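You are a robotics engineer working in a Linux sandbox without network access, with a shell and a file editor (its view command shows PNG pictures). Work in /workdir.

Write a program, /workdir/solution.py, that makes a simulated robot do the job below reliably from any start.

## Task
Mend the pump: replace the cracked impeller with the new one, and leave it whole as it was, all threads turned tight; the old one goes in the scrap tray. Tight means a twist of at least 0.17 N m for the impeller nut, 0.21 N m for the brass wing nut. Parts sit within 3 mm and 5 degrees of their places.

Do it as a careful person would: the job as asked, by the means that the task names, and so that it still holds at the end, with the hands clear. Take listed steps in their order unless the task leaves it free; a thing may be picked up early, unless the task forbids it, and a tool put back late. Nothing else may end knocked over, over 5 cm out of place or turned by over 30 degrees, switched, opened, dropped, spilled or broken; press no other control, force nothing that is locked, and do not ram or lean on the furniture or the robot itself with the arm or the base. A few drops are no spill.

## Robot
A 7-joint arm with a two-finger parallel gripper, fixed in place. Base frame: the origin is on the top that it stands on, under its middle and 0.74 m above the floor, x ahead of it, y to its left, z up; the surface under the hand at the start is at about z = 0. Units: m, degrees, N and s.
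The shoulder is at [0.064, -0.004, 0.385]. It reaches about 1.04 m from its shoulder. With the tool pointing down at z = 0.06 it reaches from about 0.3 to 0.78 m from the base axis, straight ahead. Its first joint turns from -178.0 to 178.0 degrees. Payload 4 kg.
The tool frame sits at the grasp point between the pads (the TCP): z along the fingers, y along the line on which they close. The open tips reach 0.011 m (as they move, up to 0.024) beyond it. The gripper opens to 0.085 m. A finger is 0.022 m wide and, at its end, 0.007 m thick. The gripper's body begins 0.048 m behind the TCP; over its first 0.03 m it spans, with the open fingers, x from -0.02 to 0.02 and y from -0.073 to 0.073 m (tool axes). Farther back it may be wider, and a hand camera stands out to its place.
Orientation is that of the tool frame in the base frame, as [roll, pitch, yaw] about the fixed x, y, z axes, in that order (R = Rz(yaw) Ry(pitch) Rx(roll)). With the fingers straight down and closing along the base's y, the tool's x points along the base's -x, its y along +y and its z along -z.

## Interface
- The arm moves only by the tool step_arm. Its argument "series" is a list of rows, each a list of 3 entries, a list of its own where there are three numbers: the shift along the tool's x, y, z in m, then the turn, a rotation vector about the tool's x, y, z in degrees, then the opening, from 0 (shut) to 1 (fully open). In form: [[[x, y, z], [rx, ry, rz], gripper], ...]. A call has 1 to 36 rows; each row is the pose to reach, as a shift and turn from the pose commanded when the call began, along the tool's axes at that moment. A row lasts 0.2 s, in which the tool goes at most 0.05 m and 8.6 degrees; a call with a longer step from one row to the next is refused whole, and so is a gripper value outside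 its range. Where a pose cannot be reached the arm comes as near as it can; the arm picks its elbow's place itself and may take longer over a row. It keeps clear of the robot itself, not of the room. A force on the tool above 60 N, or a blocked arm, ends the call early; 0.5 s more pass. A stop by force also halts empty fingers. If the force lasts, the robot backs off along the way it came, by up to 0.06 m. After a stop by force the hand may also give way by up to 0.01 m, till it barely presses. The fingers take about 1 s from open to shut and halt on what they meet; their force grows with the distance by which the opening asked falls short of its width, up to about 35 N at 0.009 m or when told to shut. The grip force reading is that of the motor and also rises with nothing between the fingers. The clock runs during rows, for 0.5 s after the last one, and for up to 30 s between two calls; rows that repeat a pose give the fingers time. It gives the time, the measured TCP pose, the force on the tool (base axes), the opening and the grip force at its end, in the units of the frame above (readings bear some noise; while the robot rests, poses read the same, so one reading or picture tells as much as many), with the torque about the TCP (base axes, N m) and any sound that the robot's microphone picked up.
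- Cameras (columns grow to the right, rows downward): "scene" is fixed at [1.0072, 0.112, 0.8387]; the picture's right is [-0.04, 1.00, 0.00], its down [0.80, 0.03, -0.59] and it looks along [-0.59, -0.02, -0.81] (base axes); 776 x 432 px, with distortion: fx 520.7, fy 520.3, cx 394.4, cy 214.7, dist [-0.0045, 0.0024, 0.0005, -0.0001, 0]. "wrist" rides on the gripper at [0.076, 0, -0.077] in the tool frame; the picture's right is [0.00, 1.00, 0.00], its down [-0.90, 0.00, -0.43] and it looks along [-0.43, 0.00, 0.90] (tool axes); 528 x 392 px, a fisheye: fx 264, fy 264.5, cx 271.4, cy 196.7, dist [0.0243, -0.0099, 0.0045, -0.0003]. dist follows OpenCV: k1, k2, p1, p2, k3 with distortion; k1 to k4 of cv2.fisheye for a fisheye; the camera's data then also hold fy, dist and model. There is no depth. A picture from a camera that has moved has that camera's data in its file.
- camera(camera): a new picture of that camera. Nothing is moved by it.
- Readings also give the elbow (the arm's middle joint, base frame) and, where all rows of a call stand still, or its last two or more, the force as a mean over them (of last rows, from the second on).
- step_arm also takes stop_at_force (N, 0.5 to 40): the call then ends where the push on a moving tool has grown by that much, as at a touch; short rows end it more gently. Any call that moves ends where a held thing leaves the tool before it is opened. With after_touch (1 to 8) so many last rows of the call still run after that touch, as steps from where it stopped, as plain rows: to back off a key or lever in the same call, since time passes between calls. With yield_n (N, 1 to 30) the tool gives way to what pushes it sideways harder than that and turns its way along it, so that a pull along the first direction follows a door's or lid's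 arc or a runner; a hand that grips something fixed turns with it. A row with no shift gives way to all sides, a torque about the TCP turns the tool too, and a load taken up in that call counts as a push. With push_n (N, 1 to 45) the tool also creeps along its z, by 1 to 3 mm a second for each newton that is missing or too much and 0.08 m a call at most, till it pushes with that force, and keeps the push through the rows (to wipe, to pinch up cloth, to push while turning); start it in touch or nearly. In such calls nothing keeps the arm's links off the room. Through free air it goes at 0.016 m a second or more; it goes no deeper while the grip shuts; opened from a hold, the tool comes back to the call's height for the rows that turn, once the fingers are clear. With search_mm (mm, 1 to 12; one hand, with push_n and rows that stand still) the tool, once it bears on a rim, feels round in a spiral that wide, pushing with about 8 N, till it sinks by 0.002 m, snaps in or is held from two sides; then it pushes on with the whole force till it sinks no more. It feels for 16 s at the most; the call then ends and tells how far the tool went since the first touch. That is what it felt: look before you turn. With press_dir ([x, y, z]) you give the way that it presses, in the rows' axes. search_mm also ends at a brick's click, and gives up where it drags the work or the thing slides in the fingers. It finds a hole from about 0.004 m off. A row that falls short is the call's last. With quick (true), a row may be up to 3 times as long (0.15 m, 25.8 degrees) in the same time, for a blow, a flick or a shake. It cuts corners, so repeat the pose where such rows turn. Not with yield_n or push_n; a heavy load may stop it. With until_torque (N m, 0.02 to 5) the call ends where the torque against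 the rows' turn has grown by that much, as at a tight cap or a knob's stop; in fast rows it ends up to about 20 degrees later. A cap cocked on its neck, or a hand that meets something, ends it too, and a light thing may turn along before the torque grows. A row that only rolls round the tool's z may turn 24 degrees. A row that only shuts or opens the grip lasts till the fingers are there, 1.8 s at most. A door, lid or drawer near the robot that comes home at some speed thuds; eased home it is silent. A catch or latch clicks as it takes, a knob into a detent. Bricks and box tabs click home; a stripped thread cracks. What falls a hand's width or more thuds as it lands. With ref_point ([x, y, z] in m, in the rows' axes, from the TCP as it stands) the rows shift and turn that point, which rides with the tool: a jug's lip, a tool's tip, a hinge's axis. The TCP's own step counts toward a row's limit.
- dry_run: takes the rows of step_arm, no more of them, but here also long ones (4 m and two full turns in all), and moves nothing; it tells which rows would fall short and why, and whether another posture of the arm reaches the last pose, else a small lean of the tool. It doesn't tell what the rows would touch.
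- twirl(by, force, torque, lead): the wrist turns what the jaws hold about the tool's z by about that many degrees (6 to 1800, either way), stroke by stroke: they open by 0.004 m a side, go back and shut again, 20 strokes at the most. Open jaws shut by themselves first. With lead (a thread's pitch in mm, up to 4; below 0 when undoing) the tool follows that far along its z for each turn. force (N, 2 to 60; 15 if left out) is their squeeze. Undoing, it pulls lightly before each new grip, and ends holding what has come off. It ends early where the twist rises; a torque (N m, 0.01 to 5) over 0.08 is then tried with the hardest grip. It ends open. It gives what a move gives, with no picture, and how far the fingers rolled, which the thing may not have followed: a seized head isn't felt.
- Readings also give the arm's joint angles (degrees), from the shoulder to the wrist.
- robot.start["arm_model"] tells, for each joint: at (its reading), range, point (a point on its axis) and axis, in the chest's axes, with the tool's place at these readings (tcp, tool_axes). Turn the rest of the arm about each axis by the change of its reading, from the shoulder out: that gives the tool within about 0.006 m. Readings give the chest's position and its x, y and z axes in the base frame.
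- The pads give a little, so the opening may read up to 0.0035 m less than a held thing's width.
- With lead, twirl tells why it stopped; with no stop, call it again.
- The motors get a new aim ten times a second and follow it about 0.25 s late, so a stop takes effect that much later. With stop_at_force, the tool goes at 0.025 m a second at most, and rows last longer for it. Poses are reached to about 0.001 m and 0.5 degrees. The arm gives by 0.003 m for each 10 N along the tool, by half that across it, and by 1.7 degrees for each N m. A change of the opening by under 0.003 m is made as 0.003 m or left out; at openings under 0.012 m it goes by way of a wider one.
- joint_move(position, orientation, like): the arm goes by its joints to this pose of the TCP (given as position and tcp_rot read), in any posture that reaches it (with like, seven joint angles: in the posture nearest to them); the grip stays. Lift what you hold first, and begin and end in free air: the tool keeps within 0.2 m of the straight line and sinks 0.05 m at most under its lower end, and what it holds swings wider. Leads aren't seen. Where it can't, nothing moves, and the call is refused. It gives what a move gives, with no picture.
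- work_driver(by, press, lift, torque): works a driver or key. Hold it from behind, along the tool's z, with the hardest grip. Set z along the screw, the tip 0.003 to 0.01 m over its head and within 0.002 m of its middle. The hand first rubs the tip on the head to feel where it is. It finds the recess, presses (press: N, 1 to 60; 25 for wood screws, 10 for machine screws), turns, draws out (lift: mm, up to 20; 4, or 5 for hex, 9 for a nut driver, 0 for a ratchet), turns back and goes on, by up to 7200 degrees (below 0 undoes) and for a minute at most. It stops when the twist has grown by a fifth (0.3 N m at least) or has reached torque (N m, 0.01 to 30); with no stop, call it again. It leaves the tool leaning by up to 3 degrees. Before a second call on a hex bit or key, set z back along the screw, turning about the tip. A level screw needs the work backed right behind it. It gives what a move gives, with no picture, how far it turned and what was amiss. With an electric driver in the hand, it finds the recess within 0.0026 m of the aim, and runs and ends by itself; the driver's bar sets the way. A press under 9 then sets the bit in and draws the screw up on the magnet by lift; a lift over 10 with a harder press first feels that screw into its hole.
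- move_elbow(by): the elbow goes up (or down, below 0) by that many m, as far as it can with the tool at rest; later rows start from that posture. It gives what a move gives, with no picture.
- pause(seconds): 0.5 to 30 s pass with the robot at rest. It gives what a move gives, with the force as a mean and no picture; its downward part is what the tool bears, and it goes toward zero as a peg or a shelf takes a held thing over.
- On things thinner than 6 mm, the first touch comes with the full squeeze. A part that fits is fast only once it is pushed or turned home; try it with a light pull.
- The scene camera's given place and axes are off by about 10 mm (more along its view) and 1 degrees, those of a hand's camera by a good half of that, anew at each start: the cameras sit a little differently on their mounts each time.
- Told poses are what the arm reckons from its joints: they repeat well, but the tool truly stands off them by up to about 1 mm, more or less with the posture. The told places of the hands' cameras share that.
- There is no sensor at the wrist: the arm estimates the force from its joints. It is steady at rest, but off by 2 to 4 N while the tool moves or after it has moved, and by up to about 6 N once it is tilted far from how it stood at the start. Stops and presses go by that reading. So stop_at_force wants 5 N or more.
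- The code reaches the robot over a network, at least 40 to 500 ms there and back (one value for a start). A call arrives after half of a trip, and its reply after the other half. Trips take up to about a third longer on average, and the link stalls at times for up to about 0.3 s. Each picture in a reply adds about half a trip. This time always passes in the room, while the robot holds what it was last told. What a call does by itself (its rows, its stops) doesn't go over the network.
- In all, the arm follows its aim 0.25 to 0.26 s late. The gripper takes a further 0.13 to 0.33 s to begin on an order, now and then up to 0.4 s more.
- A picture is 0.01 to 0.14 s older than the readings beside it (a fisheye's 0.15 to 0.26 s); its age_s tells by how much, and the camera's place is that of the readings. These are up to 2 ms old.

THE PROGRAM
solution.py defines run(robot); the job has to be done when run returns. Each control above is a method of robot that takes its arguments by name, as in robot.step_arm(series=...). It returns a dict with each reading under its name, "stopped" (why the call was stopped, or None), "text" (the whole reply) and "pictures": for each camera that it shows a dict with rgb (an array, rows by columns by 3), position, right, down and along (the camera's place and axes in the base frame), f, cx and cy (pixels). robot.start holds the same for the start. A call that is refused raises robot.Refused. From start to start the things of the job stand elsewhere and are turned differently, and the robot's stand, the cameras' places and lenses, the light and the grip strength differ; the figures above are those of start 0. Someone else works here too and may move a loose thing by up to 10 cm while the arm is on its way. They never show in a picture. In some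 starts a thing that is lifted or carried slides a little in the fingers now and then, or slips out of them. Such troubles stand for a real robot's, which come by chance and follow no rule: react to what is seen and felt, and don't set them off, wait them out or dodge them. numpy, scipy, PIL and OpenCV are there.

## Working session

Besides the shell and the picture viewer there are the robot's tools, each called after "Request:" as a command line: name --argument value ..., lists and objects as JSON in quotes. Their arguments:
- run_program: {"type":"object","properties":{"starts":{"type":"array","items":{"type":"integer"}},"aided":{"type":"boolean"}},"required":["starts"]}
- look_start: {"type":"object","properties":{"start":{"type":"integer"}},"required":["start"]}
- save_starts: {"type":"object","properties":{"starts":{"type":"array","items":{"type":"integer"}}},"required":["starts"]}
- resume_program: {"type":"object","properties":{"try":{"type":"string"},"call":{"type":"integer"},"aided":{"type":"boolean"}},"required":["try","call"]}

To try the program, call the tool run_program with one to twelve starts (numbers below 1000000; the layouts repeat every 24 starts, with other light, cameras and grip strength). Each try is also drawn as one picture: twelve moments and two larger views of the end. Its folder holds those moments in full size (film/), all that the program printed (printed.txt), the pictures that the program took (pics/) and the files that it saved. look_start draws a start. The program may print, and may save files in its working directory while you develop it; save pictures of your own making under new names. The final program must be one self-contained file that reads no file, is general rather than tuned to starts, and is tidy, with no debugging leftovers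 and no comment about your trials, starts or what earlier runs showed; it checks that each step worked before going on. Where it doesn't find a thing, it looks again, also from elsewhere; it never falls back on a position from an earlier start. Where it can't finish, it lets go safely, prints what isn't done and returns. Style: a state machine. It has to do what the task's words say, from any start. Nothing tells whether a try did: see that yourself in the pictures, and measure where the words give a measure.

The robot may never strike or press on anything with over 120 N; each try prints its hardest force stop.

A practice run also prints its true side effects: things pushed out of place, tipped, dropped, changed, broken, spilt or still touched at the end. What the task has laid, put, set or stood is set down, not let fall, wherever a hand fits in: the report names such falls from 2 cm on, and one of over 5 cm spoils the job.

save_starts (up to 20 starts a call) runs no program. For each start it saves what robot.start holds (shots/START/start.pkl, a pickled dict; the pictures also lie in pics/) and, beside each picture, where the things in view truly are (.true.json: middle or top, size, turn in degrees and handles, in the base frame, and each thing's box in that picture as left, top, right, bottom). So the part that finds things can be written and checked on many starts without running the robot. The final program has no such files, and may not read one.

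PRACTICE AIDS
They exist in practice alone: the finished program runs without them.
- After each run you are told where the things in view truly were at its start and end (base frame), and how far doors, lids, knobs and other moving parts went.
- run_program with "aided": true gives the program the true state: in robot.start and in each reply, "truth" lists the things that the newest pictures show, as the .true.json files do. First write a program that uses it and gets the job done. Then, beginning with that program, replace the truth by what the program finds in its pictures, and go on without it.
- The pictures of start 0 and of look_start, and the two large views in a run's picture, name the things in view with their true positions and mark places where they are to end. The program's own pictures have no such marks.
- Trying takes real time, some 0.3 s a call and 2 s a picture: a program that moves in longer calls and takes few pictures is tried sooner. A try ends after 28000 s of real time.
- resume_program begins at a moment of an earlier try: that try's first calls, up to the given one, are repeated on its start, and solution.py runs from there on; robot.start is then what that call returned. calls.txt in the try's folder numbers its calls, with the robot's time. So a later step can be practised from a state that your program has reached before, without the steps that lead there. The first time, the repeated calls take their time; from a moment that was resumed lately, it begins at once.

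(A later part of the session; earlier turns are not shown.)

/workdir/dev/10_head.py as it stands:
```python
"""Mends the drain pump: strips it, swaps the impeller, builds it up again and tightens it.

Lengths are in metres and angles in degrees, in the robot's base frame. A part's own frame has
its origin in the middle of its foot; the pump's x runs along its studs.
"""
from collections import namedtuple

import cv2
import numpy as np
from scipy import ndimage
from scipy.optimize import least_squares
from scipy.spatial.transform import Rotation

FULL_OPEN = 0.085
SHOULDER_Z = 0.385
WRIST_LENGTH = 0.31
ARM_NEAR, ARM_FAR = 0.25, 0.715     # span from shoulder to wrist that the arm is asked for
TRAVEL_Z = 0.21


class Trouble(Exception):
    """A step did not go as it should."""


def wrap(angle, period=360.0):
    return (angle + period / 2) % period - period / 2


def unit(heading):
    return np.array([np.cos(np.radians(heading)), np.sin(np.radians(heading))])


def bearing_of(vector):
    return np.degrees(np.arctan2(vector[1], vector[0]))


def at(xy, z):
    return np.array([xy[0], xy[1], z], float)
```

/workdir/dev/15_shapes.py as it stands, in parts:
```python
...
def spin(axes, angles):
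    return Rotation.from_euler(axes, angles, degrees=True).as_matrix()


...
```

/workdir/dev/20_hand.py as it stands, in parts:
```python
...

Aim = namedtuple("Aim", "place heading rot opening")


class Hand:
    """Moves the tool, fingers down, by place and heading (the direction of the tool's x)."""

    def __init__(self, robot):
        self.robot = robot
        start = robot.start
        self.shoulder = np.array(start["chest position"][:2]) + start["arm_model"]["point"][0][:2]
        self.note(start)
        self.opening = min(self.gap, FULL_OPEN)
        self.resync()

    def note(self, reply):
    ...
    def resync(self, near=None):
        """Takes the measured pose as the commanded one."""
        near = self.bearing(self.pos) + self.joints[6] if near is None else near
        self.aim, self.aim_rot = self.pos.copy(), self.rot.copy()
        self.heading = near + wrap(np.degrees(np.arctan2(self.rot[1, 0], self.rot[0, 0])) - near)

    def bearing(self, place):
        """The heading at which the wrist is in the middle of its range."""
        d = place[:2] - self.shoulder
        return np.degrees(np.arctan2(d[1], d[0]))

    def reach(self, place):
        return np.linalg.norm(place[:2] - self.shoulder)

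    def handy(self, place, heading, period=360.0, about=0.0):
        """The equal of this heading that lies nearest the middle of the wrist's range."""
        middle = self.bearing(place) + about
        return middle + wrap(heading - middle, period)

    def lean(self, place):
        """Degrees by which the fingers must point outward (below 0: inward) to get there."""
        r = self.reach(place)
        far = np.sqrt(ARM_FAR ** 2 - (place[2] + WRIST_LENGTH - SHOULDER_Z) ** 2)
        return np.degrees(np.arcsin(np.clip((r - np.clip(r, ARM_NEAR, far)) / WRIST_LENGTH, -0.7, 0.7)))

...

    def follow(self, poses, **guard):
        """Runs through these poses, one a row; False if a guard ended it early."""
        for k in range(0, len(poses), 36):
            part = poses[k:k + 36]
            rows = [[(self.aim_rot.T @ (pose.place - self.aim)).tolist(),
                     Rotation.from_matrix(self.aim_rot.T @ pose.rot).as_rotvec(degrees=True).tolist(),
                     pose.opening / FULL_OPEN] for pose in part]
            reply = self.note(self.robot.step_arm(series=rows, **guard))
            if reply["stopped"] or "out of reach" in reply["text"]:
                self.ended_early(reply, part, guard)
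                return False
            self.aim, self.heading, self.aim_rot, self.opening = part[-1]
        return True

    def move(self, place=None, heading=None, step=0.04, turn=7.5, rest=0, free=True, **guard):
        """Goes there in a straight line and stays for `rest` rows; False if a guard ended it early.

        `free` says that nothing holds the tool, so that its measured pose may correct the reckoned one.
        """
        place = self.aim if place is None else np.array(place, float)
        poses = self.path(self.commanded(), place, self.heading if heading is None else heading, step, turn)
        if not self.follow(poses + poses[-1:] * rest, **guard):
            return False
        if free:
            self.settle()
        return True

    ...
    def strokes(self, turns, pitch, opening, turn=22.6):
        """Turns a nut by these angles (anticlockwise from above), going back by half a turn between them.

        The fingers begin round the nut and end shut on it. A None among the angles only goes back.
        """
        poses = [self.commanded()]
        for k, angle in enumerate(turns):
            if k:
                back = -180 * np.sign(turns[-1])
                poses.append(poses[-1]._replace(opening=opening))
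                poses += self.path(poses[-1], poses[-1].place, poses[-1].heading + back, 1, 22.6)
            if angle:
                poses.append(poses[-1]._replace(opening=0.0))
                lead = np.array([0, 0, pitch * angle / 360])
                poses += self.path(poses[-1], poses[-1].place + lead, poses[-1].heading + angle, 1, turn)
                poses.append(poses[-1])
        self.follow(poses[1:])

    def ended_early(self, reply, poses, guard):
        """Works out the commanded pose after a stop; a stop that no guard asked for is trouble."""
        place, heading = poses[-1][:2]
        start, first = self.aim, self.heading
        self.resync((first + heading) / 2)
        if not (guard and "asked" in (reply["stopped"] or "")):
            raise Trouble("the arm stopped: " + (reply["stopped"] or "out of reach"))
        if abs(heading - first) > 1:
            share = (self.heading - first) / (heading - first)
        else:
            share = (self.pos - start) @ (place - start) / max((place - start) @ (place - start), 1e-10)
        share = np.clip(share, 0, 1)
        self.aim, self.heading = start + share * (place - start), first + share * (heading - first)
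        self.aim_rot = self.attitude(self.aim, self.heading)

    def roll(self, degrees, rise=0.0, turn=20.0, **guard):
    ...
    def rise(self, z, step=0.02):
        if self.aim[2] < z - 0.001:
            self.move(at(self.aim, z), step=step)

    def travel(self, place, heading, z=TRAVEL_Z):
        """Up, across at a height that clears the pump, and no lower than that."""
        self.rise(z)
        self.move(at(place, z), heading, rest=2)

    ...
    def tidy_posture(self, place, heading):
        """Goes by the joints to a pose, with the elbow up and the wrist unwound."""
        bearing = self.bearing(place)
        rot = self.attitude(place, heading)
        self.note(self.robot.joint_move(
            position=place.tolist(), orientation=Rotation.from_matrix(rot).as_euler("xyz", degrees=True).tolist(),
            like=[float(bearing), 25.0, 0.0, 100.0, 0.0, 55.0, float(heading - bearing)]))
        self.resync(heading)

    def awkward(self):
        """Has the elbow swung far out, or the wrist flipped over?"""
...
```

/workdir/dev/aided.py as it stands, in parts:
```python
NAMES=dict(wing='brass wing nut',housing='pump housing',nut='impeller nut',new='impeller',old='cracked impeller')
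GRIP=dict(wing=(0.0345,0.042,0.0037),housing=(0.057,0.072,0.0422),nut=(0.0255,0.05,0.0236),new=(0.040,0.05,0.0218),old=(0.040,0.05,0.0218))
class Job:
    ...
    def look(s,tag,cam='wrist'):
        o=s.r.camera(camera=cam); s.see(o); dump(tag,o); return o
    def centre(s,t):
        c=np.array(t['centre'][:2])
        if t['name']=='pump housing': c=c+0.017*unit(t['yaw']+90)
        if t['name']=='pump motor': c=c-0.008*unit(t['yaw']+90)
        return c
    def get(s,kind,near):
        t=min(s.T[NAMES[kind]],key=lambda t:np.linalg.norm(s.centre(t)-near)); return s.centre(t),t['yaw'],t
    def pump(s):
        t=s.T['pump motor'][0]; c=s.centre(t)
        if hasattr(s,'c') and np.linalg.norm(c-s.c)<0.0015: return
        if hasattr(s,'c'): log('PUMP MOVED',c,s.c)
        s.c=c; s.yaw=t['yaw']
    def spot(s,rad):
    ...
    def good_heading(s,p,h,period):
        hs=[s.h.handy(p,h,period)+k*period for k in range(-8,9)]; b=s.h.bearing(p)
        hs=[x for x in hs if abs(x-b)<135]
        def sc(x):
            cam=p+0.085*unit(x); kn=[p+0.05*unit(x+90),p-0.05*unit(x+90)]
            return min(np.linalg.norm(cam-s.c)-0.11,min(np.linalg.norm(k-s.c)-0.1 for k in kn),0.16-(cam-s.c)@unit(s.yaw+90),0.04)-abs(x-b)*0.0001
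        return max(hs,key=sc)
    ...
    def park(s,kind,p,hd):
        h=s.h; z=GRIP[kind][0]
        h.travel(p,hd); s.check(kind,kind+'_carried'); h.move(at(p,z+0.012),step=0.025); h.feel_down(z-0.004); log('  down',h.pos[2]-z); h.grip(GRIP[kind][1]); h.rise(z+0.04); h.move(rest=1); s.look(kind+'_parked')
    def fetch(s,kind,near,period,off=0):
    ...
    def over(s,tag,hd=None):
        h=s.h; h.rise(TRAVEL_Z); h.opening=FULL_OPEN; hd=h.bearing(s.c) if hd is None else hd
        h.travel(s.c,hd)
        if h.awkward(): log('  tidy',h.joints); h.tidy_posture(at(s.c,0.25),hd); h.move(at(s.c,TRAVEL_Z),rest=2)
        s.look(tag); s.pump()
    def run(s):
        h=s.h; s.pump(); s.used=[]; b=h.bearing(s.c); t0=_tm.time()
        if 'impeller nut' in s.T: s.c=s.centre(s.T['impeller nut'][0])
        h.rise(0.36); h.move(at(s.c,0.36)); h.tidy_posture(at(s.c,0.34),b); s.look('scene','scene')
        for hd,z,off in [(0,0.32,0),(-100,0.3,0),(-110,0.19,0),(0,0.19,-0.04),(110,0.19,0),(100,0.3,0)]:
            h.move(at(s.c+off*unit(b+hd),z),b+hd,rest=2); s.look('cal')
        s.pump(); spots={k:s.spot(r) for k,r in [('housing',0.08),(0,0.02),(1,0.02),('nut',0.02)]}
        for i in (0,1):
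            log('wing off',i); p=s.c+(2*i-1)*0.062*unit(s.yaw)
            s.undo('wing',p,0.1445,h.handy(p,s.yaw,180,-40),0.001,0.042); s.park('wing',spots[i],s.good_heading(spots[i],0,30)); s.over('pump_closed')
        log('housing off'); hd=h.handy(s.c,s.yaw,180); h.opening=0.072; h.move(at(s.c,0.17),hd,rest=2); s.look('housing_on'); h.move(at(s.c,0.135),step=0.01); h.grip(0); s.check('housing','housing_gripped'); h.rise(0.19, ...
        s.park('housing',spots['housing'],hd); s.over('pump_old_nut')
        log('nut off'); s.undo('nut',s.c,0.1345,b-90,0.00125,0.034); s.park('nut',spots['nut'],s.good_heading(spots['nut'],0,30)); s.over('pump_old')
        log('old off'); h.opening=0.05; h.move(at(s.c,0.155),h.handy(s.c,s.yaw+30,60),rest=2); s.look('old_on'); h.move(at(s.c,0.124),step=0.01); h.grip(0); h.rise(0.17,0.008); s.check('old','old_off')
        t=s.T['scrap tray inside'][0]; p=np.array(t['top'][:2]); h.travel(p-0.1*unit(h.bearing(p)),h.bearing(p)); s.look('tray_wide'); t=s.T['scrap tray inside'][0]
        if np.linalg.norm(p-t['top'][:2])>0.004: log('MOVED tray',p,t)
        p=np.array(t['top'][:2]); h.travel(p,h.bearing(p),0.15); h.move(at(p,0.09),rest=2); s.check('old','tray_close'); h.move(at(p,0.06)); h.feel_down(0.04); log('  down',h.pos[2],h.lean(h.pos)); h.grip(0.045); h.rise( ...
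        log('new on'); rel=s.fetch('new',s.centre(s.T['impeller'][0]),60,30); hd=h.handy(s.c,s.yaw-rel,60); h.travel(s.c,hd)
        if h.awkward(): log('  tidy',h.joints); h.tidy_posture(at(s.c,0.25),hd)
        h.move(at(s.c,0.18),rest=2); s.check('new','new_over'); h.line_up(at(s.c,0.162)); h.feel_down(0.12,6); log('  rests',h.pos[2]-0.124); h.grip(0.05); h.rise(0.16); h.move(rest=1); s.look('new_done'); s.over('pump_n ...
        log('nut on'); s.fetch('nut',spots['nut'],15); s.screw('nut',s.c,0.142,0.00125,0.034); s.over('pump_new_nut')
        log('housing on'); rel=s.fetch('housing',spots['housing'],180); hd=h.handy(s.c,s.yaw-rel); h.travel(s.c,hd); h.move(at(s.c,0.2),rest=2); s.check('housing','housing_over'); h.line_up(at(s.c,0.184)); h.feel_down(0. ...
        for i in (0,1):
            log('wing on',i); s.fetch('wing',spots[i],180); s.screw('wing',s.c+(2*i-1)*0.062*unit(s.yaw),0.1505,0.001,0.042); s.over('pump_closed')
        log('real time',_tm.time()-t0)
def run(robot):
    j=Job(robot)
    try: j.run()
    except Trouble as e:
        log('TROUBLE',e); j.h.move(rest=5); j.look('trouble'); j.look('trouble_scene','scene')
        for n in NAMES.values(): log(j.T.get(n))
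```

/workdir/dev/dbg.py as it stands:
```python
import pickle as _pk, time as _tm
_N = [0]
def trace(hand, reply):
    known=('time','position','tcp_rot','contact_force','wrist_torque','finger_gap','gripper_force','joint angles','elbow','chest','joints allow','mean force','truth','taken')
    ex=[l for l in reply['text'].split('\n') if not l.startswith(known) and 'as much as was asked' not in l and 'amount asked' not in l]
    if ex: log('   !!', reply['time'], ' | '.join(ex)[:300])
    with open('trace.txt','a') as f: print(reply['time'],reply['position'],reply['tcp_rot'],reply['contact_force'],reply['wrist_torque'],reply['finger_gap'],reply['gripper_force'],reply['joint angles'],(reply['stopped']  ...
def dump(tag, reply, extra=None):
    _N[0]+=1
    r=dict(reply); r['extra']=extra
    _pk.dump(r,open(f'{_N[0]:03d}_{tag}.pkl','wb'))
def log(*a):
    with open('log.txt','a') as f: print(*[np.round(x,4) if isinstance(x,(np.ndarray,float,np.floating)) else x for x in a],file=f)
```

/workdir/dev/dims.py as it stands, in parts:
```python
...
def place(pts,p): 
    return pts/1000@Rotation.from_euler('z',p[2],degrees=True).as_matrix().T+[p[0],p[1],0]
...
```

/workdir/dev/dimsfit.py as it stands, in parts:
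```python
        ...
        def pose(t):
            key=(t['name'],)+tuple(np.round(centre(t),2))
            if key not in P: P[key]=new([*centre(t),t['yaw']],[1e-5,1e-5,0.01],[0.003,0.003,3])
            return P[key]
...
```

View /workdir/v/t.png

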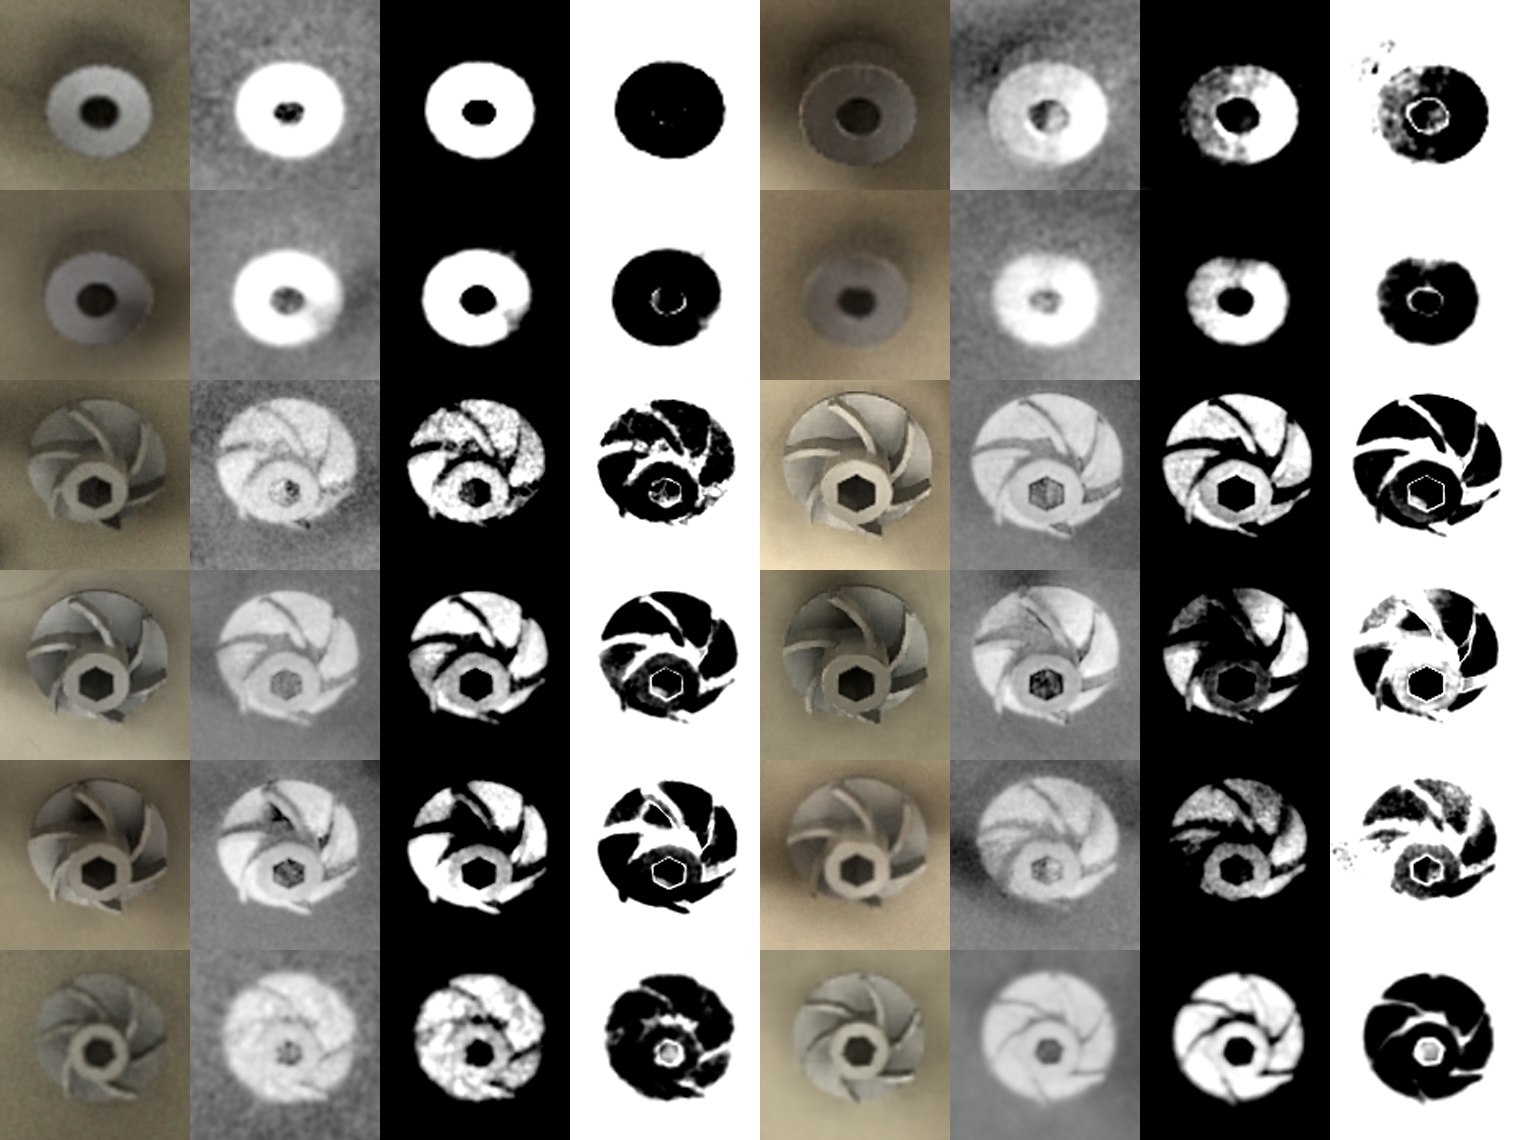

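```bash
cd /workdir && python3 - <<'E'
s=open('dev/20_hand.py').read()
s=s.replace('Aim = namedtuple("Aim", "place heading rot opening")','Aim = namedtuple("Aim", "place heading pitch rot opening")')
s=s.replace('''    """Moves the tool, fingers down, by place and heading (the direction of the tool's x)."""''','''    """Moves the tool by place, heading (the direction of its x) and pitch (fingers from down toward the heading)."""''')
s=s.replace('''        self.opening = min(self.gap, FULL_OPEN)
''','''        self.opening, self.pitch = min(self.gap, FULL_OPEN), 0.0
''')
s=s.replace('''near + wrap(np.degrees(np.arctan2(self.rot[1, 0], self.rot[0, 0])) - near)''','''near + wrap(bearing_of(self.rot[:, 1]) + 90 - near)''')
s=s.replace('''        d = place[:2] - self.shoulder
        return np.degrees(np.arctan2(d[1], d[0]))
''','''        return bearing_of(place[:2] - self.shoulder)
''')
a=s.index('    def lean(self'); b=s.index('    def follow(')
s=s[:a]+'''    def lean(self, wrist):
        """Degrees by which the fingers must swing outward (below 0: inward) to bring this wrist within reach."""
        r = self.reach(wrist)
        far = np.sqrt(max(ARM_FAR ** 2 - (wrist[2] - SHOULDER_Z) ** 2, 0.1))
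        return np.degrees(np.arcsin(np.clip((r - np.clip(r, ARM_NEAR, far)) / WRIST_LENGTH, -0.7, 0.7)))

    def attitude(self, place, heading, pitch=0.0):
        rot = tool_axes(heading, pitch)
        wrist = place - WRIST_LENGTH * rot[:, 2]
        return Rotation.from_rotvec(at(unit(self.bearing(wrist) - 90), 0) * self.lean(wrist), True).as_matrix() @ rot

    def path(self, start, place, heading, pitch, step, turn):
        """Poses along the straight line from a pose on, no farther apart than asked."""
        first, last = np.append(start.place, start[1:3]), np.append(place, [heading, pitch])
        slip = Rotation.from_matrix(self.attitude(*start[:3]).T @ start.rot).as_rotvec()
        count = int(max(1, np.ceil(np.linalg.norm(place - start.place) / step),
                        np.ceil(abs(heading - start.heading) / turn - 1e-6)))
        while True:
            poses = []
            for share in np.arange(1, count + 1) / count:
                *xyz, h, p = first + share * (last - first)
                rot = self.attitude(np.array(xyz), h, p) @ Rotation.from_rotvec((1 - share) * slip).as_matrix()
                poses.append(Aim(np.array(xyz), h, p, rot, start.opening))
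            widest = max(Rotation.from_matrix(a.rot.T @ b.rot).magnitude() for a, b in zip([start] + poses, poses))
            if np.degrees(widest) < max(turn, 7.5) + 1 or count > 300:
                return poses
            count += 1 + count // 4

    def commanded(self):
        return Aim(self.aim, self.heading, self.pitch, self.aim_rot, self.opening)

    def rows(self, poses):
        return [[(self.aim_rot.T @ (pose.place - self.aim)).tolist(),
                 Rotation.from_matrix(self.aim_rot.T @ pose.rot).as_rotvec(degrees=True).tolist(),
                 pose.opening / FULL_OPEN] for pose in poses]

'''+s[b:]
a=s.index('            rows = [[(self.aim_rot.T @ (pose.place - self.aim)).tolist(),\n                     Rot'); b=s.index('            if reply["stopped"] or')
s=s[:a]+'            reply = self.note(self.robot.step_arm(series=self.rows(part), **guard))\n'+s[b:]
s=s.replace('self.aim, self.heading, self.aim_rot, self.opening = part[-1]','self.aim, self.heading, self.pitch, self.aim_rot, self.opening = part[-1]')
s=s.replace('def move(self, place=None, heading=None, step=0.04','def move(self, place=None, heading=None, pitch=None, step=0.04')
s=s.replace('''        poses = self.path(self.commanded(), place, self.heading if heading is None else heading, step, turn)
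''','''        poses = self.path(self.commanded(), place, self.heading if heading is None else heading,
                          self.pitch if pitch is None else pitch, step, turn)
''')
s=s.replace('poses[-1].heading + back, 1, 22.6)','poses[-1].heading + back, 0, 1, 22.6)').replace('poses[-1].heading + angle, 1, turn)','poses[-1].heading + angle, 0, 1, turn)')
s=s.replace('''        self.resync((first + heading) / 2)
''','''        nearest = min([self.commanded()] + poses, key=lambda pose: np.linalg.norm(pose.rot - self.rot)
                      + 10 * np.linalg.norm(pose.place - self.pos))
        self.pitch = nearest.pitch
        self.resync(nearest.heading)
''')
s=s.replace('self.aim_rot = self.attitude(self.aim, self.heading)\n','self.aim_rot = self.attitude(self.aim, self.heading, self.pitch)\n')
s=s.replace('''self.move(at(place, z), heading, rest=2)''','''self.move(at(place, z), heading, 0.0, rest=2)''')
s=s.replace('''        self.resync(heading)

    def awk''','''        self.pitch = 0.0
        self.resync(heading)

    def awk''')
s=s.replace('''class Hand:''','''def tool_axes(heading, pitch):
    return spin("z", heading) @ np.diag([1.0, -1.0, -1.0]) @ spin("y", pitch)


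class Hand:''')
open('dev/20_hand.py','w').write(s)
s=open('dev/aided.py').read()
a=s.index("        t=s.T['scrap tray inside'][0]; p=np.array(t['top'][:2]); h.travel"); b=s.index("def run(robot)")
s=s[:a]+'''        spots['old']=s.spot(0.03); s.park('old',spots['old'],s.good_heading(spots['old'],0,30)); s.over('pump_bare')
        rng=np.random.default_rng(int(abs(s.r.start['joint angles'][0]*10+s.c[0]*1e4)))
        for kind,key,per,off in [('nut','nut',15,0),('wing',0,180,0),('wing',1,180,0),('old','old',60,30),('new',None,60,30),('housing','housing',180,0)]:
            near=s.centre(s.T['impeller'][0]) if key is None else spots[key]
            p,yaw,t=s.get(kind,near)
            if t['tilt']>5: continue
            s.fetch(kind,p,per,off); z=GRIP[kind][0]
            home=s.c+(0 if kind!='wing' else (2*key-1)*0.062*unit(s.yaw)); away=s.c+0.15*unit(s.yaw-90+rng.uniform(-70,70))
            if kind=='housing': hd=h.handy(s.c,s.yaw,180)
            else: hd=h.bearing(s.c)+rng.uniform(-60,60)
            d=(away-home)/np.linalg.norm(away-home); r=rng.uniform(0.0,0.075)
            h.travel(home,hd); h.move(at(home,0.142+z),rest=1)
            line=h.path(h.commanded(),at(home+d*(r+0.04),0.142+z),hd,0,0.02,7)
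            line=[a._replace(opening=GRIP[kind][1]) if k>=len(line)-4 else a for k,a in enumerate(line)]
            h.follow(line); h.move(rest=6); h.rise(0.26); h.opening=FULL_OPEN; h.move(rest=3); s.look('after_'+kind); s.look('scene','scene')
            ts=s.T[NAMES[kind]]; old=[spots[1-key] if key==0 else last][0] if kind=='wing' else None
            t=max(ts,key=lambda t:np.linalg.norm(s.centre(t)-old)) if kind=='wing' else ts[0]
            last=np.array(t['centre'][:2]); log('DROP',kind,round(r,3),'->',np.round(np.linalg.norm(last-s.c),3),t['centre'][2],t['tilt'],t['foot_top_z'])
            if np.linalg.norm(last-s.c)>0.3: continue
            b2=h.bearing(last)
            for dh,zz in ((-70,0.22),(60,0.22),(0,0.19 if np.linalg.norm(last-s.c)<0.17 else 0.12)):
                h.move(at(last,0.22),b2+dh); h.move(at(last,zz),rest=2); s.look('fell_'+kind)
            h.rise(0.22)
'''+s[b:]
s=s.replace("h=s.h; s.pump(); s.used=[]","h=s.h\n        if 'pump motor' not in s.T: h.rise(0.42); h.move([0.4,0.0,0.42],rest=2); s.look('first')\n        s.pump(); s.used=[]")
open('dev/drops.py','w').write(s)
E
cat dev/10_head.py dev/dbg.py dev/15_shapes.py dev/20_hand.py dev/drops.py > solution.py && python3 -c "import solution" && sed -n '/def ended_early/,/def roll/p' dev/20_hand.py
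```

```text
    def ended_early(self, reply, poses, guard):
        """Works out the commanded pose after a stop; a stop that no guard asked for is trouble."""
        place, heading = poses[-1][:2]
        start, first = self.aim, self.heading
        nearest = min([self.commanded()] + poses, key=lambda pose: np.linalg.norm(pose.rot - self.rot)
                      + 10 * np.linalg.norm(pose.place - self.pos))
        self.pitch = nearest.pitch
        self.resync(nearest.heading)
        if not (guard and "asked" in (reply["stopped"] or "")):
            raise Trouble("the arm stopped: " + (reply["stopped"] or "out of reach"))
        if abs(heading - first) > 1:
            share = (self.heading - first) / (heading - first)
        else:
            share = (self.pos - start) @ (place - start) / max((place - start) @ (place - start), 1e-10)
        share = np.clip(share, 0, 1)
        self.aim, self.heading = start + share * (place - start), first + share * (heading - first)
        self.aim_rot = self.attitude(self.aim, self.heading, self.pitch)

    def roll(self, degrees, rise=0.0, turn=20.0, **guard):
```

Request:
run_program --starts '[100,101,102,103,105,106,107,109,110,111,113,114]' --aided true

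```text
start 100: the program ran to its end; ended at 677 s after 322 calls; force stops 0; side effects: none; picture: runs/022_start100/film.png
truly, at the start (base frame, m): impeller middle [0.371, 0.125, 0.013], turned -174.0 degrees; pump housing middle [0.48, 0.213, 0.104], turned 45.0 degrees; impeller nut middle [0.468, 0.225, 0.116], turned 45.0 degrees; brass wing nut middle [0.424, 0.181, 0.12], turned 45.0 degrees; brass wing nut middle [0.512, 0.269, 0.12], turned 45.0 degrees; scrap tray inside top [0.641, 0.405, 0.004], turned 41.0 degrees; pump motor middle [0.462, 0.231, 0.061], turned 45.0 degrees
truly, at the end (base frame, m): impeller middle [0.599, 0.182, 0.013], turned -59.0 degrees; pump housing middle [0.631, 0.224, 0.026], turned 106.0 degrees; impeller nut middle [0.499, 0.088, 0.012], turned -37.0 degrees; brass wing nut middle [0.427, 0.1, 0.007], turned 76.0 degrees; brass wing nut middle [0.552, 0.306, 0.007], turned -160.0 degrees; cracked impeller middle [0.426, 0.204, 0.095], turned -98.0 degrees; scrap tray inside top [0.641, 0.405, 0.004], turned 41.0 degrees; pump motor middle [0.462, 0.231, 0.061], turned 45.0 degrees; scrap tray middle [0.641, 0.405, 0.016], turned 41.0 degrees; drain pump leaflet middle [0.352, 0.493, 0.133], turned 42.0 degrees

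start 101: the program crashed; ended at 453 s after 127 calls; force stops 0; side effects: pump cracked is still touched; picture: runs/022_start101/film.png
truly, at the start (base frame, m): impeller middle [0.449, 0.385, 0.013], turned 178.0 degrees; pump housing middle [0.339, 0.49, 0.104], turned 90.0 degrees; impeller nut middle [0.322, 0.49, 0.116], turned 90.0 degrees; brass wing nut middle [0.322, 0.428, 0.12], turned 90.0 degrees; brass wing nut middle [0.322, 0.552, 0.12], turned 90.0 degrees; scrap tray inside top [0.317, 0.74, 0.004], turned 86.0 degrees; drain pump leaflet middle [0.03, 0.55, 0.133], turned 80.0 degrees; pump motor middle [0.314, 0.49, 0.061], turned 90.0 degrees; scrap tray middle [0.317, 0.74, 0.016], turned 86.0 degrees
truly, at the end (base frame, m): impeller middle [0.449, 0.385, 0.013], turned 178.0 degrees; pump housing middle [0.349, 0.28, 0.026], turned 90.0 degrees; impeller nut middle [0.453, 0.21, 0.008], turned 147.0 degrees; brass wing nut middle [0.463, 0.48, 0.01], turned -180.0 degrees; brass wing nut middle [0.472, 0.291, 0.01], turned -150.0 degrees; cracked impeller middle [0.322, 0.489, 0.143], turned 90.0 degrees; scrap tray inside top [0.317, 0.74, 0.004], turned 86.0 degrees; pump motor middle [0.314, 0.49, 0.061], turned 90.0 degrees; scrap tray middle [0.317, 0.74, 0.016], turned 86.0 degrees; drain pump leaflet middle [0.03, 0.55, 0.133], turned 80.0 degrees
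Traceback (most recent call last):
  File "solution.py", line 476, in run
    try: j.run()
         ~~~~~^^
  File "solution.py", line 451, in run
    spots['old']=s.spot(0.03); s.park('old',spots['old'],s.good_heading(spots['old'],0,30)); s.over('pump_bare')
                 ~~~~~~^^^^^^
  File "solution.py", line 369, in spot
    s.used.append((best[1],rad)); return best[1]
                   ~~~~^^^
TypeError: 'NoneType' object is not subscriptable

start 102: the program ran to its end; ended at 754 s after 322 calls; force stops 0; side effects: pump cracked was dropped, not set down; picture: runs/022_start102/film.png
truly, at the start (base frame, m): impeller middle [0.455, -0.136, 0.013], turned 37.0 degrees; pump housing middle [0.551, 0.142, 0.104], turned 45.0 degrees; impeller nut middle [0.539, 0.154, 0.116], turned 45.0 degrees; brass wing nut middle [0.495, 0.11, 0.12], turned 45.0 degrees; brass wing nut middle [0.583, 0.198, 0.12], turned 45.0 degrees; scrap tray inside top [0.712, 0.334, 0.004], turned 41.0 degrees; drain pump leaflet middle [0.316, 0.376, 0.133], turned 44.0 degrees
truly, at the end (base frame, m): impeller middle [0.636, 0.156, 0.017], turned -169.0 degrees; pump housing middle [0.595, 0.029, 0.026], turned -38.0 degrees; impeller nut middle [0.667, 0.176, 0.008], turned 131.0 degrees; brass wing nut middle [0.486, 0.047, 0.007], turned -122.0 degrees; brass wing nut middle [0.554, 0.137, 0.088], turned -126.0 degrees; cracked impeller middle [0.743, 0.098, 0.013], turned 40.0 degrees; scrap tray inside top [0.712, 0.334, 0.004], turned 41.0 degrees; pump motor middle [0.533, 0.16, 0.061], turned 45.0 degrees; scrap tray middle [0.712, 0.334, 0.016], turned 41.0 degrees

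start 103: the program ran to its end; ended at 466 s after 133 calls; force stops 0; side effects: pump cracked was dropped, not set down; picture: runs/022_start103/film.png
truly, at the start (base frame, m): impeller middle [0.428, -0.069, 0.013], turned -74.0 degrees; pump housing middle [0.551, 0.142, 0.104], turned 45.0 degrees; impeller nut middle [0.539, 0.154, 0.116], turned 45.0 degrees; brass wing nut middle [0.495, 0.11, 0.12], turned 45.0 degrees; brass wing nut middle [0.583, 0.198, 0.12], turned 45.0 degrees; scrap tray inside top [0.712, 0.334, 0.004], turned 41.0 degrees; pump motor middle [0.533, 0.16, 0.061], turned 45.0 degrees; drain pump leaflet middle [0.358, 0.353, 0.133], turned 64.0 degrees; scrap tray middle [0.712, 0.334, 0.016], turned 41.0 degrees
truly, at the end (base frame, m): impeller middle [0.428, -0.069, 0.013], turned -74.0 degrees; pump housing middle [0.693, 0.002, 0.026], turned 45.0 degrees; impeller nut middle [0.679, 0.155, 0.008], turned 106.0 degrees; brass wing nut middle [0.446, 0.049, 0.01], turned 60.0 degrees; brass wing nut middle [0.538, 0.012, 0.01], turned 90.0 degrees; cracked impeller middle [0.554, -0.063, 0.013], turned 30.0 degrees; scrap tray inside top [0.712, 0.334, 0.004], turned 41.0 degrees; pump motor middle [0.533, 0.16, 0.061], turned 45.0 degrees

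start 105: the program ran to its end; ended at 776 s after 321 calls; force stops 0; side effects: pump cracked was dropped, not set down; picture: runs/022_start105/film.png
truly, at the start (base frame, m): impeller middle [0.416, 0.327, 0.013], turned -69.0 degrees; pump housing middle [0.289, 0.39, 0.104], turned 90.0 degrees; impeller nut middle [0.272, 0.39, 0.116], turned 90.0 degrees; brass wing nut middle [0.272, 0.328, 0.12], turned 90.0 degrees; brass wing nut middle [0.272, 0.452, 0.12], turned 90.0 degrees; scrap tray inside top [0.293, 0.549, 0.004], turned -3.0 degrees; pump motor middle [0.264, 0.39, 0.061], turned 90.0 degrees; scrap tray middle [0.293, 0.549, 0.016], turned -3.0 degrees; drain pump leaflet middle [-0.026, 0.465, 0.133], turned 94.0 degrees
truly, at the end (base frame, m): impeller middle [0.435, 0.452, 0.013], turned -100.0 degrees; pump housing middle [0.29, 0.375, 0.11], turned -75.0 degrees; brass wing nut middle [0.304, 0.475, 0.01], turned -3.0 degrees; cracked impeller middle [0.538, 0.314, 0.017], turned -17.0 degrees; scrap tray inside top [0.293, 0.549, 0.004], turned -3.0 degrees; pump motor middle [0.264, 0.39, 0.061], turned 90.0 degrees; scrap tray middle [0.293, 0.549, 0.016], turned -3.0 degrees; drain pump leaflet middle [-0.026, 0.465, 0.133], turned 94.0 degrees

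start 106: the program ran to its end; ended at 669 s after 324 calls; force stops 0; side effects: pump cracked was dropped, not set down; picture: runs/022_start106/film.png
truly, at the start (base frame, m): impeller middle [0.357, -0.112, 0.013], turned -14.0 degrees; pump housing middle [0.49, -0.089, 0.104], turned 0.0 degrees; impeller nut middle [0.49, -0.072, 0.116], turned 0.0 degrees; brass wing nut middle [0.428, -0.072, 0.12], turned 0.0 degrees; brass wing nut middle [0.552, -0.072, 0.12], turned 0.0 degrees; scrap tray inside top [0.74, -0.067, 0.004], turned -4.0 degrees; pump motor middle [0.49, -0.064, 0.061], turned 0.0 degrees; scrap tray middle [0.74, -0.067, 0.016], turned -4.0 degrees
truly, at the end (base frame, m): impeller middle [0.52, -0.095, 0.095], turned -39.0 degrees; pump housing middle [0.607, -0.322, 0.026], turned 102.0 degrees; impeller nut middle [0.468, -0.088, 0.09], turned -14.0 degrees; brass wing nut middle [0.431, -0.223, 0.007], turned -107.0 degrees; brass wing nut middle [0.558, -0.142, 0.007], turned 76.0 degrees; cracked impeller middle [0.593, -0.164, 0.013], turned 88.0 degrees; scrap tray inside top [0.74, -0.067, 0.004], turned -4.0 degrees; pump motor middle [0.49, -0.064, 0.061], turned 0.0 degrees; scrap tray middle [0.74, -0.067, 0.016], turned -4.0 degrees

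start 107: the program ran to its end; ended at 667 s after 242 calls; force stops 0; side effects: none; picture: runs/022_start107/film.png
truly, at the start (base frame, m): impeller middle [0.335, 0.332, 0.013], turned 126.0 degrees; pump housing middle [0.289, 0.49, 0.104], turned 90.0 degrees; impeller nut middle [0.272, 0.49, 0.116], turned 90.0 degrees; brass wing nut middle [0.272, 0.428, 0.12], turned 90.0 degrees; brass wing nut middle [0.272, 0.552, 0.12], turned 90.0 degrees; scrap tray inside top [0.267, 0.74, 0.004], turned 86.0 degrees; pump motor middle [0.264, 0.49, 0.061], turned 90.0 degrees; drain pump leaflet middle [-0.056, 0.463, 0.133], turned 106.0 degrees
truly, at the end (base frame, m): impeller middle [0.335, 0.332, 0.013], turned 126.0 degrees; pump housing middle [0.49, 0.49, 0.026], turned 89.0 degrees; impeller nut middle [0.293, 0.502, 0.086], turned -153.0 degrees; brass wing nut middle [0.303, 0.409, 0.007], turned -75.0 degrees; brass wing nut middle [0.39, 0.56, 0.01], turned -118.0 degrees; cracked impeller middle [0.389, 0.261, 0.013], turned 60.0 degrees; scrap tray inside top [0.267, 0.74, 0.004], turned 86.0 degrees; pump motor middle [0.264, 0.49, 0.061], turned 90.0 degrees

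start 109: the program ran to its end; ended at 538 s after 155 calls; force stops 0; side effects: none; picture: runs/022_start109/film.png
truly, at the start (base frame, m): impeller middle [0.533, -0.053, 0.013], turned 16.0 degrees; pump housing middle [0.551, 0.142, 0.104], turned 45.0 degrees; impeller nut middle [0.539, 0.154, 0.116], turned 45.0 degrees; brass wing nut middle [0.495, 0.11, 0.12], turned 45.0 degrees; brass wing nut middle [0.583, 0.198, 0.12], turned 45.0 degrees; scrap tray inside top [0.712, 0.334, 0.004], turned 41.0 degrees; drain pump leaflet middle [0.287, 0.323, 0.133], turned 56.0 degrees; pump motor middle [0.533, 0.16, 0.061], turned 45.0 degrees
truly, at the end (base frame, m): impeller middle [0.533, -0.053, 0.013], turned 16.0 degrees; pump housing middle [0.693, 0.0, 0.026], turned 45.0 degrees; impeller nut middle [0.44, -0.03, 0.008], turned 66.0 degrees; brass wing nut middle [0.447, 0.048, 0.01], turned 60.0 degrees; brass wing nut middle [0.681, 0.153, 0.01], turned 180.0 degrees; cracked impeller middle [0.447, -0.122, 0.013], turned 0.0 degrees; scrap tray inside top [0.712, 0.334, 0.004], turned 41.0 degrees; pump motor middle [0.533, 0.16, 0.061], turned 45.0 degrees; drain pump leaflet middle [0.287, 0.323, 0.133], turned 56.0 degrees

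start 110: the program ran to its end; ended at 757 s after 319 calls; force stops 0; side effects: pump cracked was dropped, not set down; picture: runs/022_start110/film.png
truly, at the start (base frame, m): impeller middle [0.44, 0.432, 0.013], turned -152.0 degrees; pump housing middle [0.339, 0.49, 0.104], turned 90.0 degrees; impeller nut middle [0.322, 0.49, 0.116], turned 90.0 degrees; brass wing nut middle [0.322, 0.428, 0.12], turned 90.0 degrees; brass wing nut middle [0.322, 0.552, 0.12], turned 90.0 degrees; scrap tray inside top [0.317, 0.74, 0.004], turned 86.0 degrees; drain pump leaflet middle [0.002, 0.617, 0.133], turned 101.0 degrees; pump motor middle [0.314, 0.49, 0.061], turned 90.0 degrees
truly, at the end (base frame, m): impeller middle [0.437, 0.344, 0.013], turned -23.0 degrees; pump housing middle [0.524, 0.462, 0.026], turned 88.0 degrees; impeller nut middle [0.391, 0.466, 0.008], turned -34.0 degrees; brass wing nut middle [0.346, 0.418, 0.01], turned -98.0 degrees; brass wing nut middle [0.412, 0.563, 0.007], turned -153.0 degrees; cracked impeller middle [0.431, 0.455, 0.013], turned -65.0 degrees; scrap tray inside top [0.317, 0.74, 0.004], turned 86.0 degrees; pump motor middle [0.314, 0.49, 0.061], turned 90.0 degrees; scrap tray middle [0.317, 0.74, 0.016], turned 86.0 degrees

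start 111: the program ran to its end; ended at 8 s after 5 calls; force stops 0; side effects: none; picture: runs/022_start111/film.png
truly, at the start (base frame, m): impeller middle [0.375, 0.239, 0.013], turned 48.0 degrees; pump housing middle [0.339, 0.49, 0.104], turned 90.0 degrees; brass wing nut middle [0.322, 0.428, 0.12], turned 90.0 degrees; brass wing nut middle [0.322, 0.552, 0.12], turned 90.0 degrees; scrap tray inside top [0.317, 0.74, 0.004], turned 86.0 degrees; drain pump leaflet middle [-0.002, 0.457, 0.133], turned 73.0 degrees
truly, at the end (base frame, m): impeller middle [0.375, 0.239, 0.013], turned 48.0 degrees; pump housing middle [0.339, 0.49, 0.104], turned 90.0 degrees; brass wing nut middle [0.322, 0.428, 0.12], turned 90.0 degrees; brass wing nut middle [0.322, 0.552, 0.12], turned 90.0 degrees; scrap tray inside top [0.317, 0.74, 0.004], turned 86.0 degrees

start 113: the program crashed; ended at 306 s after 81 calls; force stops 0; side effects: none; picture: runs/022_start113/film.png
truly, at the start (base frame, m): impeller middle [0.754, 0.035, 0.013], turned -89.0 degrees; pump housing middle [0.551, 0.142, 0.104], turned 45.0 degrees; impeller nut middle [0.539, 0.154, 0.116], turned 45.0 degrees; brass wing nut middle [0.495, 0.11, 0.12], turned 45.0 degrees; brass wing nut middle [0.583, 0.198, 0.12], turned 45.0 degrees; scrap tray inside top [0.712, 0.334, 0.004], turned 41.0 degrees; pump motor middle [0.533, 0.16, 0.061], turned 45.0 degrees
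truly, at the end (base frame, m): impeller middle [0.754, 0.035, 0.013], turned -89.0 degrees; pump housing middle [0.551, 0.142, 0.104], turned 45.0 degrees; impeller nut middle [0.539, 0.154, 0.116], turned 45.0 degrees; brass wing nut middle [0.631, 0.048, 0.01], turned 120.0 degrees; brass wing nut middle [0.681, 0.153, 0.01], turned -180.0 degrees; scrap tray inside top [0.712, 0.334, 0.004], turned 41.0 degrees; pump motor middle [0.533, 0.16, 0.061], turned 45.0 degrees; drain pump leaflet middle [0.31, 0.328, 0.133], turned 65.0 degrees; scrap tray middle [0.712, 0.334, 0.016], turned 41.0 degrees
Traceback (most recent call last):
  File "solution.py", line 476, in run
    try: j.run()
         ~~~~~^^
  File "solution.py", line 447, in run
    log('housing off'); hd=h.handy(s.c,s.yaw,180); h.opening=0.072; h.move(at(s.c,0.17),hd,rest=2); s.look('housing_on'); h.move(at(s.c,0.135),step=0.01); h.grip(0); s.check('housing','housing_gripped'); h.rise(0.19,0.008); s.check('housing','housing_off')
                                                                                                                                                                                                                                ~~~~~~~^^^^^^^^^^^^^^^^^^^^^^^^^
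  File "solution.py", line 383, in check
    if h.gap<GRIP[kind][2]-0.003: raise Trouble('lost '+kind)
                                  ^^^^^^^^^^^^^^^^^^^^^^^^^^^
<run_path>.Trouble: lost housing

During handling of the above exception, another exception occurred:

Traceback (most recent call last):
  File "solution.py", line 478, in run
    log('TROUBLE',e); j.h.move(rest=5); j.look('trouble'); j.look('trouble_scene','scene')
                      ~~~~~~~~^^^^^^^^
  File "solution.py", line 232, in move
    if not self.follow(poses + poses[-1:] * rest, **guard):
           ~~~~~~~~~~~^^^^^^^^^^^^^^^^^^^^^^^^^^^^^^^^^^^^
  File "solution.py", line 219, in follow
    self.ended_early(reply, part, guard)
    ~~~~~~~~~~~~~~~~^^^^^^^^^^^^^^^^^^^^
  File "solution.py", line 270, in ended_early
    raise Trouble("the arm stopped: " + (reply["stopped"] or "out of reach"))
<run_path>.Trouble: the arm stopped: stopped in row 1: the held thing left the tool; the commanded pose is now the measured one

start 114: the program ran to its end; ended at 787 s after 319 calls; force stops 0; side effects: pump cracked was dropped, not set down; picture: runs/022_start114/film.png
truly, at the start (base frame, m): impeller middle [0.393, 0.028, 0.013], turned 122.0 degrees; pump housing middle [0.551, 0.142, 0.104], turned 45.0 degrees; impeller nut middle [0.539, 0.154, 0.116], turned 45.0 degrees; brass wing nut middle [0.495, 0.11, 0.12], turned 45.0 degrees; brass wing nut middle [0.583, 0.198, 0.12], turned 45.0 degrees; scrap tray inside top [0.712, 0.334, 0.004], turned 41.0 degrees; pump motor middle [0.533, 0.16, 0.061], turned 45.0 degrees; drain pump leaflet middle [0.292, 0.357, 0.133], turned 56.0 degrees; scrap tray middle [0.712, 0.334, 0.016], turned 41.0 degrees
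truly, at the end (base frame, m): impeller middle [0.67, 0.005, 0.039], turned -172.0 degrees; pump housing middle [0.646, 0.016, 0.026], turned 44.0 degrees; impeller nut middle [0.593, 0.264, 0.012], turned 108.0 degrees; brass wing nut middle [0.541, 0.075, 0.01], turned -106.0 degrees; brass wing nut middle [0.642, 0.156, 0.007], turned -120.0 degrees; cracked impeller middle [0.573, 0.019, 0.013], turned -2.0 degrees; scrap tray inside top [0.712, 0.334, 0.004], turned 41.0 degrees; pump motor middle [0.533, 0.16, 0.061], turned 45.0 degrees; scrap tray middle [0.712, 0.334, 0.016], turned 41.0 degrees
```

```bash
cd /workdir && for d in runs/022_start*; do echo "== $d"; grep -E "DROP|TROUBLE|!!" $d/log.txt | cut -c1-150; done; for s in 103 109 113 107; do echo "-- $s"; grep -v '^\[' runs/022_start$s/log.txt | tail -n 5 | cut -c1-160; done; tail -n 4 runs/022_start113/trace.txt | cut -c1-200;  tail -n 3 runs/022_start111/trace.txt | cut -c1-250
```

```text
== runs/022_start100
   !! 466.9 heard: thud
DROP nut 0.062 -> 0.121 0.012 90 [-0.004, 0.028]
DROP wing 0.056 -> 0.038 0.092 0 [0.082, 0.102]
DROP wing 0.01 -> 0.117 0.007 90 [-0.006, 0.021]
DROP old 0.032 -> 0.044 0.096 141 [0.067, 0.124]
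   !! 621.1 heard: thud
DROP new 0.011 -> 0.145 0.013 0 [0.0, 0.025]
DROP housing 0.04 -> 0.163 0.026 180 [0.0, 0.052]
== runs/022_start101
== runs/022_start102
   !! 505.9 heard: thud
DROP nut 0.046 -> 0.13 0.008 0 [0.0, 0.015]
DROP wing 0.041 -> 0.085 0.007 122 [-0.005, 0.019]
DROP wing 0.067 -> 0.023 0.088 0 [0.078, 0.098]
DROP old 0.045 -> 0.212 0.013 0 [0.0, 0.025]
DROP new 0.066 -> 0.097 0.017 141 [-0.017, 0.05]
DROP housing 0.03 -> 0.137 0.026 180 [0.0, 0.052]
== runs/022_start103
   !! 463.6 stopped in row 7: the held thing left the tool; the commanded pose is now the measured one
TROUBLE the arm stopped: stopped in row 7: the held thing left the tool; the commanded pose is now the measured one
== runs/022_start105
DROP nut 0.01 -> 0.027 0.09 90 [0.074, 0.106]
   !! 553.6 heard: thud
DROP wing 0.043 -> 0.074 0.01 0 [0.0, 0.02]
DROP wing 0.034 -> 0.091 0.01 0 [0.0, 0.02]
DROP old 0.042 -> 0.277 0.017 141 [-0.011, 0.044]
DROP new 0.048 -> 0.174 0.013 180 [0.0, 0.025]
DROP housing 0.015 -> 0.023 0.11 25 [0.046, 0.173]
== runs/022_start106
DROP nut 0.044 -> 0.027 0.09 90 [0.076, 0.103]
DROP wing 0.018 -> 0.162 0.007 90 [-0.006, 0.021]
DROP wing 0.004 -> 0.045 0.088 180 [0.078, 0.098]
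   !! 576.5 heard: thud
DROP old 0.065 -> 0.146 0.013 180 [0.0, 0.025]
DROP new 0.044 -> 0.038 0.095 0 [0.082, 0.107]
DROP housing 0.048 -> 0.276 0.026 180 [0.0, 0.052]
== runs/022_start107
DROP nut 0.009 -> 0.024 0.086 0 [0.078, 0.093]
   !! 574.0 heard: thud
DROP wing 0.008 -> 0.087 0.007 90 [-0.006, 0.021]
DROP wing 0.024 -> 0.137 0.01 0 [0.0, 0.02]
TROUBLE lost old
== runs/022_start109
   !! 533.8 heard: thud | stopped in row 8: the held thing left the tool; the commanded pose is now the measured one
TROUBLE the arm stopped: stopped in row 8: the held thing left the tool; the commanded pose is now the measured one
== runs/022_start110
DROP nut 0.07 -> 0.075 0.008 180 [0.0, 0.015]
   !! 548.3 heard: thud
DROP wing 0.025 -> 0.076 0.01 0 [0.0, 0.02]
DROP wing 0.063 -> 0.116 0.007 90 [-0.006, 0.021]
DROP old 0.059 -> 0.136 0.013 180 [0.0, 0.025]
   !! 685.2 heard: thud
DROP new 0.027 -> 0.186 0.013 0 [0.0, 0.025]
DROP housing 0.056 -> 0.204 0.026 180 [0.0, 0.052]
== runs/022_start111
   !! 5.6 out of reach, approached as far as the arm can: row 15 (row 15: joint 7 at its end (1 is at the shoulder); short by 0.038 m and 0.0 degrees)
TROUBLE the arm stopped: out of reach
== runs/022_start113
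TROUBLE lost housing
   !! 306.2 stopped in row 1: the held thing left the tool; the commanded pose is now the measured one
== runs/022_start114
DROP nut 0.05 -> 0.085 0.012 90 [-0.001, 0.025]
   !! 566.6 heard: thud
DROP wing 0.073 -> 0.079 0.01 0 [0.0, 0.02]
DROP wing 0.071 -> 0.103 0.007 122 [-0.005, 0.019]
DROP old 0.02 -> 0.122 0.013 0 [0.0, 0.025]
DROP new 0.02 -> 0.026 0.107 54 [0.068, 0.147]
DROP housing 0.043 -> 0.175 0.026 180 [0.0, 0.052]
-- 103
  down -0.0012
old off
   old_off gap 0.0216 rel [-1.  -1.3 40.6] yaw 30 tilt 0
   !! 463.6 stopped in row 7: the held thing left the tool; the commanded pose is now the measured one
TROUBLE the arm stopped: stopped in row 7: the held thing left the tool; the commanded pose is now the measured one
-- 109
  down 0.0
   nut_gripped gap 0.0241 rel [-0.4  0.6 25.7] yaw 120 tilt 0
   nut_lifted gap 0.0241 rel [-0.1  0.7 26.1] yaw 120 tilt 0
   !! 533.8 heard: thud | stopped in row 8: the held thing left the tool; the commanded pose is now the measured one
TROUBLE the arm stopped: stopped in row 8: the held thing left the tool; the commanded pose is now the measured one
-- 113
housing off
   housing_gripped gap 0.0419 rel [ 0.1  1.5 56.9] yaw 0 tilt 0
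   housing_off gap 0.0384 rel [ -0.6  -0.5 112.8] yaw 0 tilt 0
TROUBLE lost housing
   !! 306.2 stopped in row 1: the held thing left the tool; the commanded pose is now the measured one
-- 107
   wing_gripped gap 0.0035 rel [ 0.   0.3 34.4] yaw -180 tilt 1
   wing_lifted gap 0.0035 rel [ 0.2 -0.1 34.8] yaw -180 tilt 1
DROP wing 0.024 -> 0.137 0.01 0 [0.0, 0.02]
   old_gripped gap 0.0 rel [ 47.8 -30.   40. ] yaw 30 tilt 0
TROUBLE lost old
301.1 [0.5388, 0.1541, 0.1345] [-180.0, 0.1, 44.9] [-2.1, -2.6, -0.8] [0.34, -0.29, 0.3] 0.072 0.0 [-3.0, 51.1, -35.1, 93.1, 37.0, 48.1, -2.7] 
303.2 [0.5389, 0.1541, 0.1349] [-180.0, 0.1, 44.9] [-1.6, -2.6, -1.1] [0.34, -0.32, 0.24] 0.0419 43.2 [-3.0, 51.1, -35.1, 93.1, 37.0, 48.0, -2.6] 
305.5 [0.5397, 0.1541, 0.1908] [-180.0, 0.0, 44.9] [-0.1, -3.5, -0.9] [0.44, 0.04, -0.08] 0.0384 1.5 [-5.2, 46.5, -39.2, 90.8, 33.9, 55.1, -0.2] 
306.2 [0.5388, 0.1543, 0.1901] [-180.0, 0.1, 44.9] [-1.3, -2.9, -1.0] [0.38, -0.17, 0.13] 0.0141 1.3 [-5.1, 46.5, -39.1, 90.9, 34.0, 55.0, -0.3] stopped in row 1: the held thing left the tool; the com
0.9 [-0.06, 0.3716, 0.4201] [180.0, 0.0, -179.8] [0.0, -0.8, -0.6] [0.06, 0.04, -0.27] 0.0852 0.0 [88.8, 13.0, -24.0, 90.3, 5.4, 77.8, 66.9] 
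5.6 [0.3701, 0.0239, 0.4204] [-179.8, 0.0, -179.6] [0.0, -0.2, -0.4] [-0.16, -0.02, -0.2] 0.0852 0.1 [65.7, -1.2, 61.3, 104.5, 1.3, 76.1, 175.7] 
7.6 [0.37, 0.0239, 0.4204] [179.8, 0.3, -179.6] [-0.4, -0.6, -0.4] [0.09, -0.14, -0.16] 0.0852 0.1 [65.7, -1.7, 61.2, 104.8, 1.4, 75.7, 175.4] 
```

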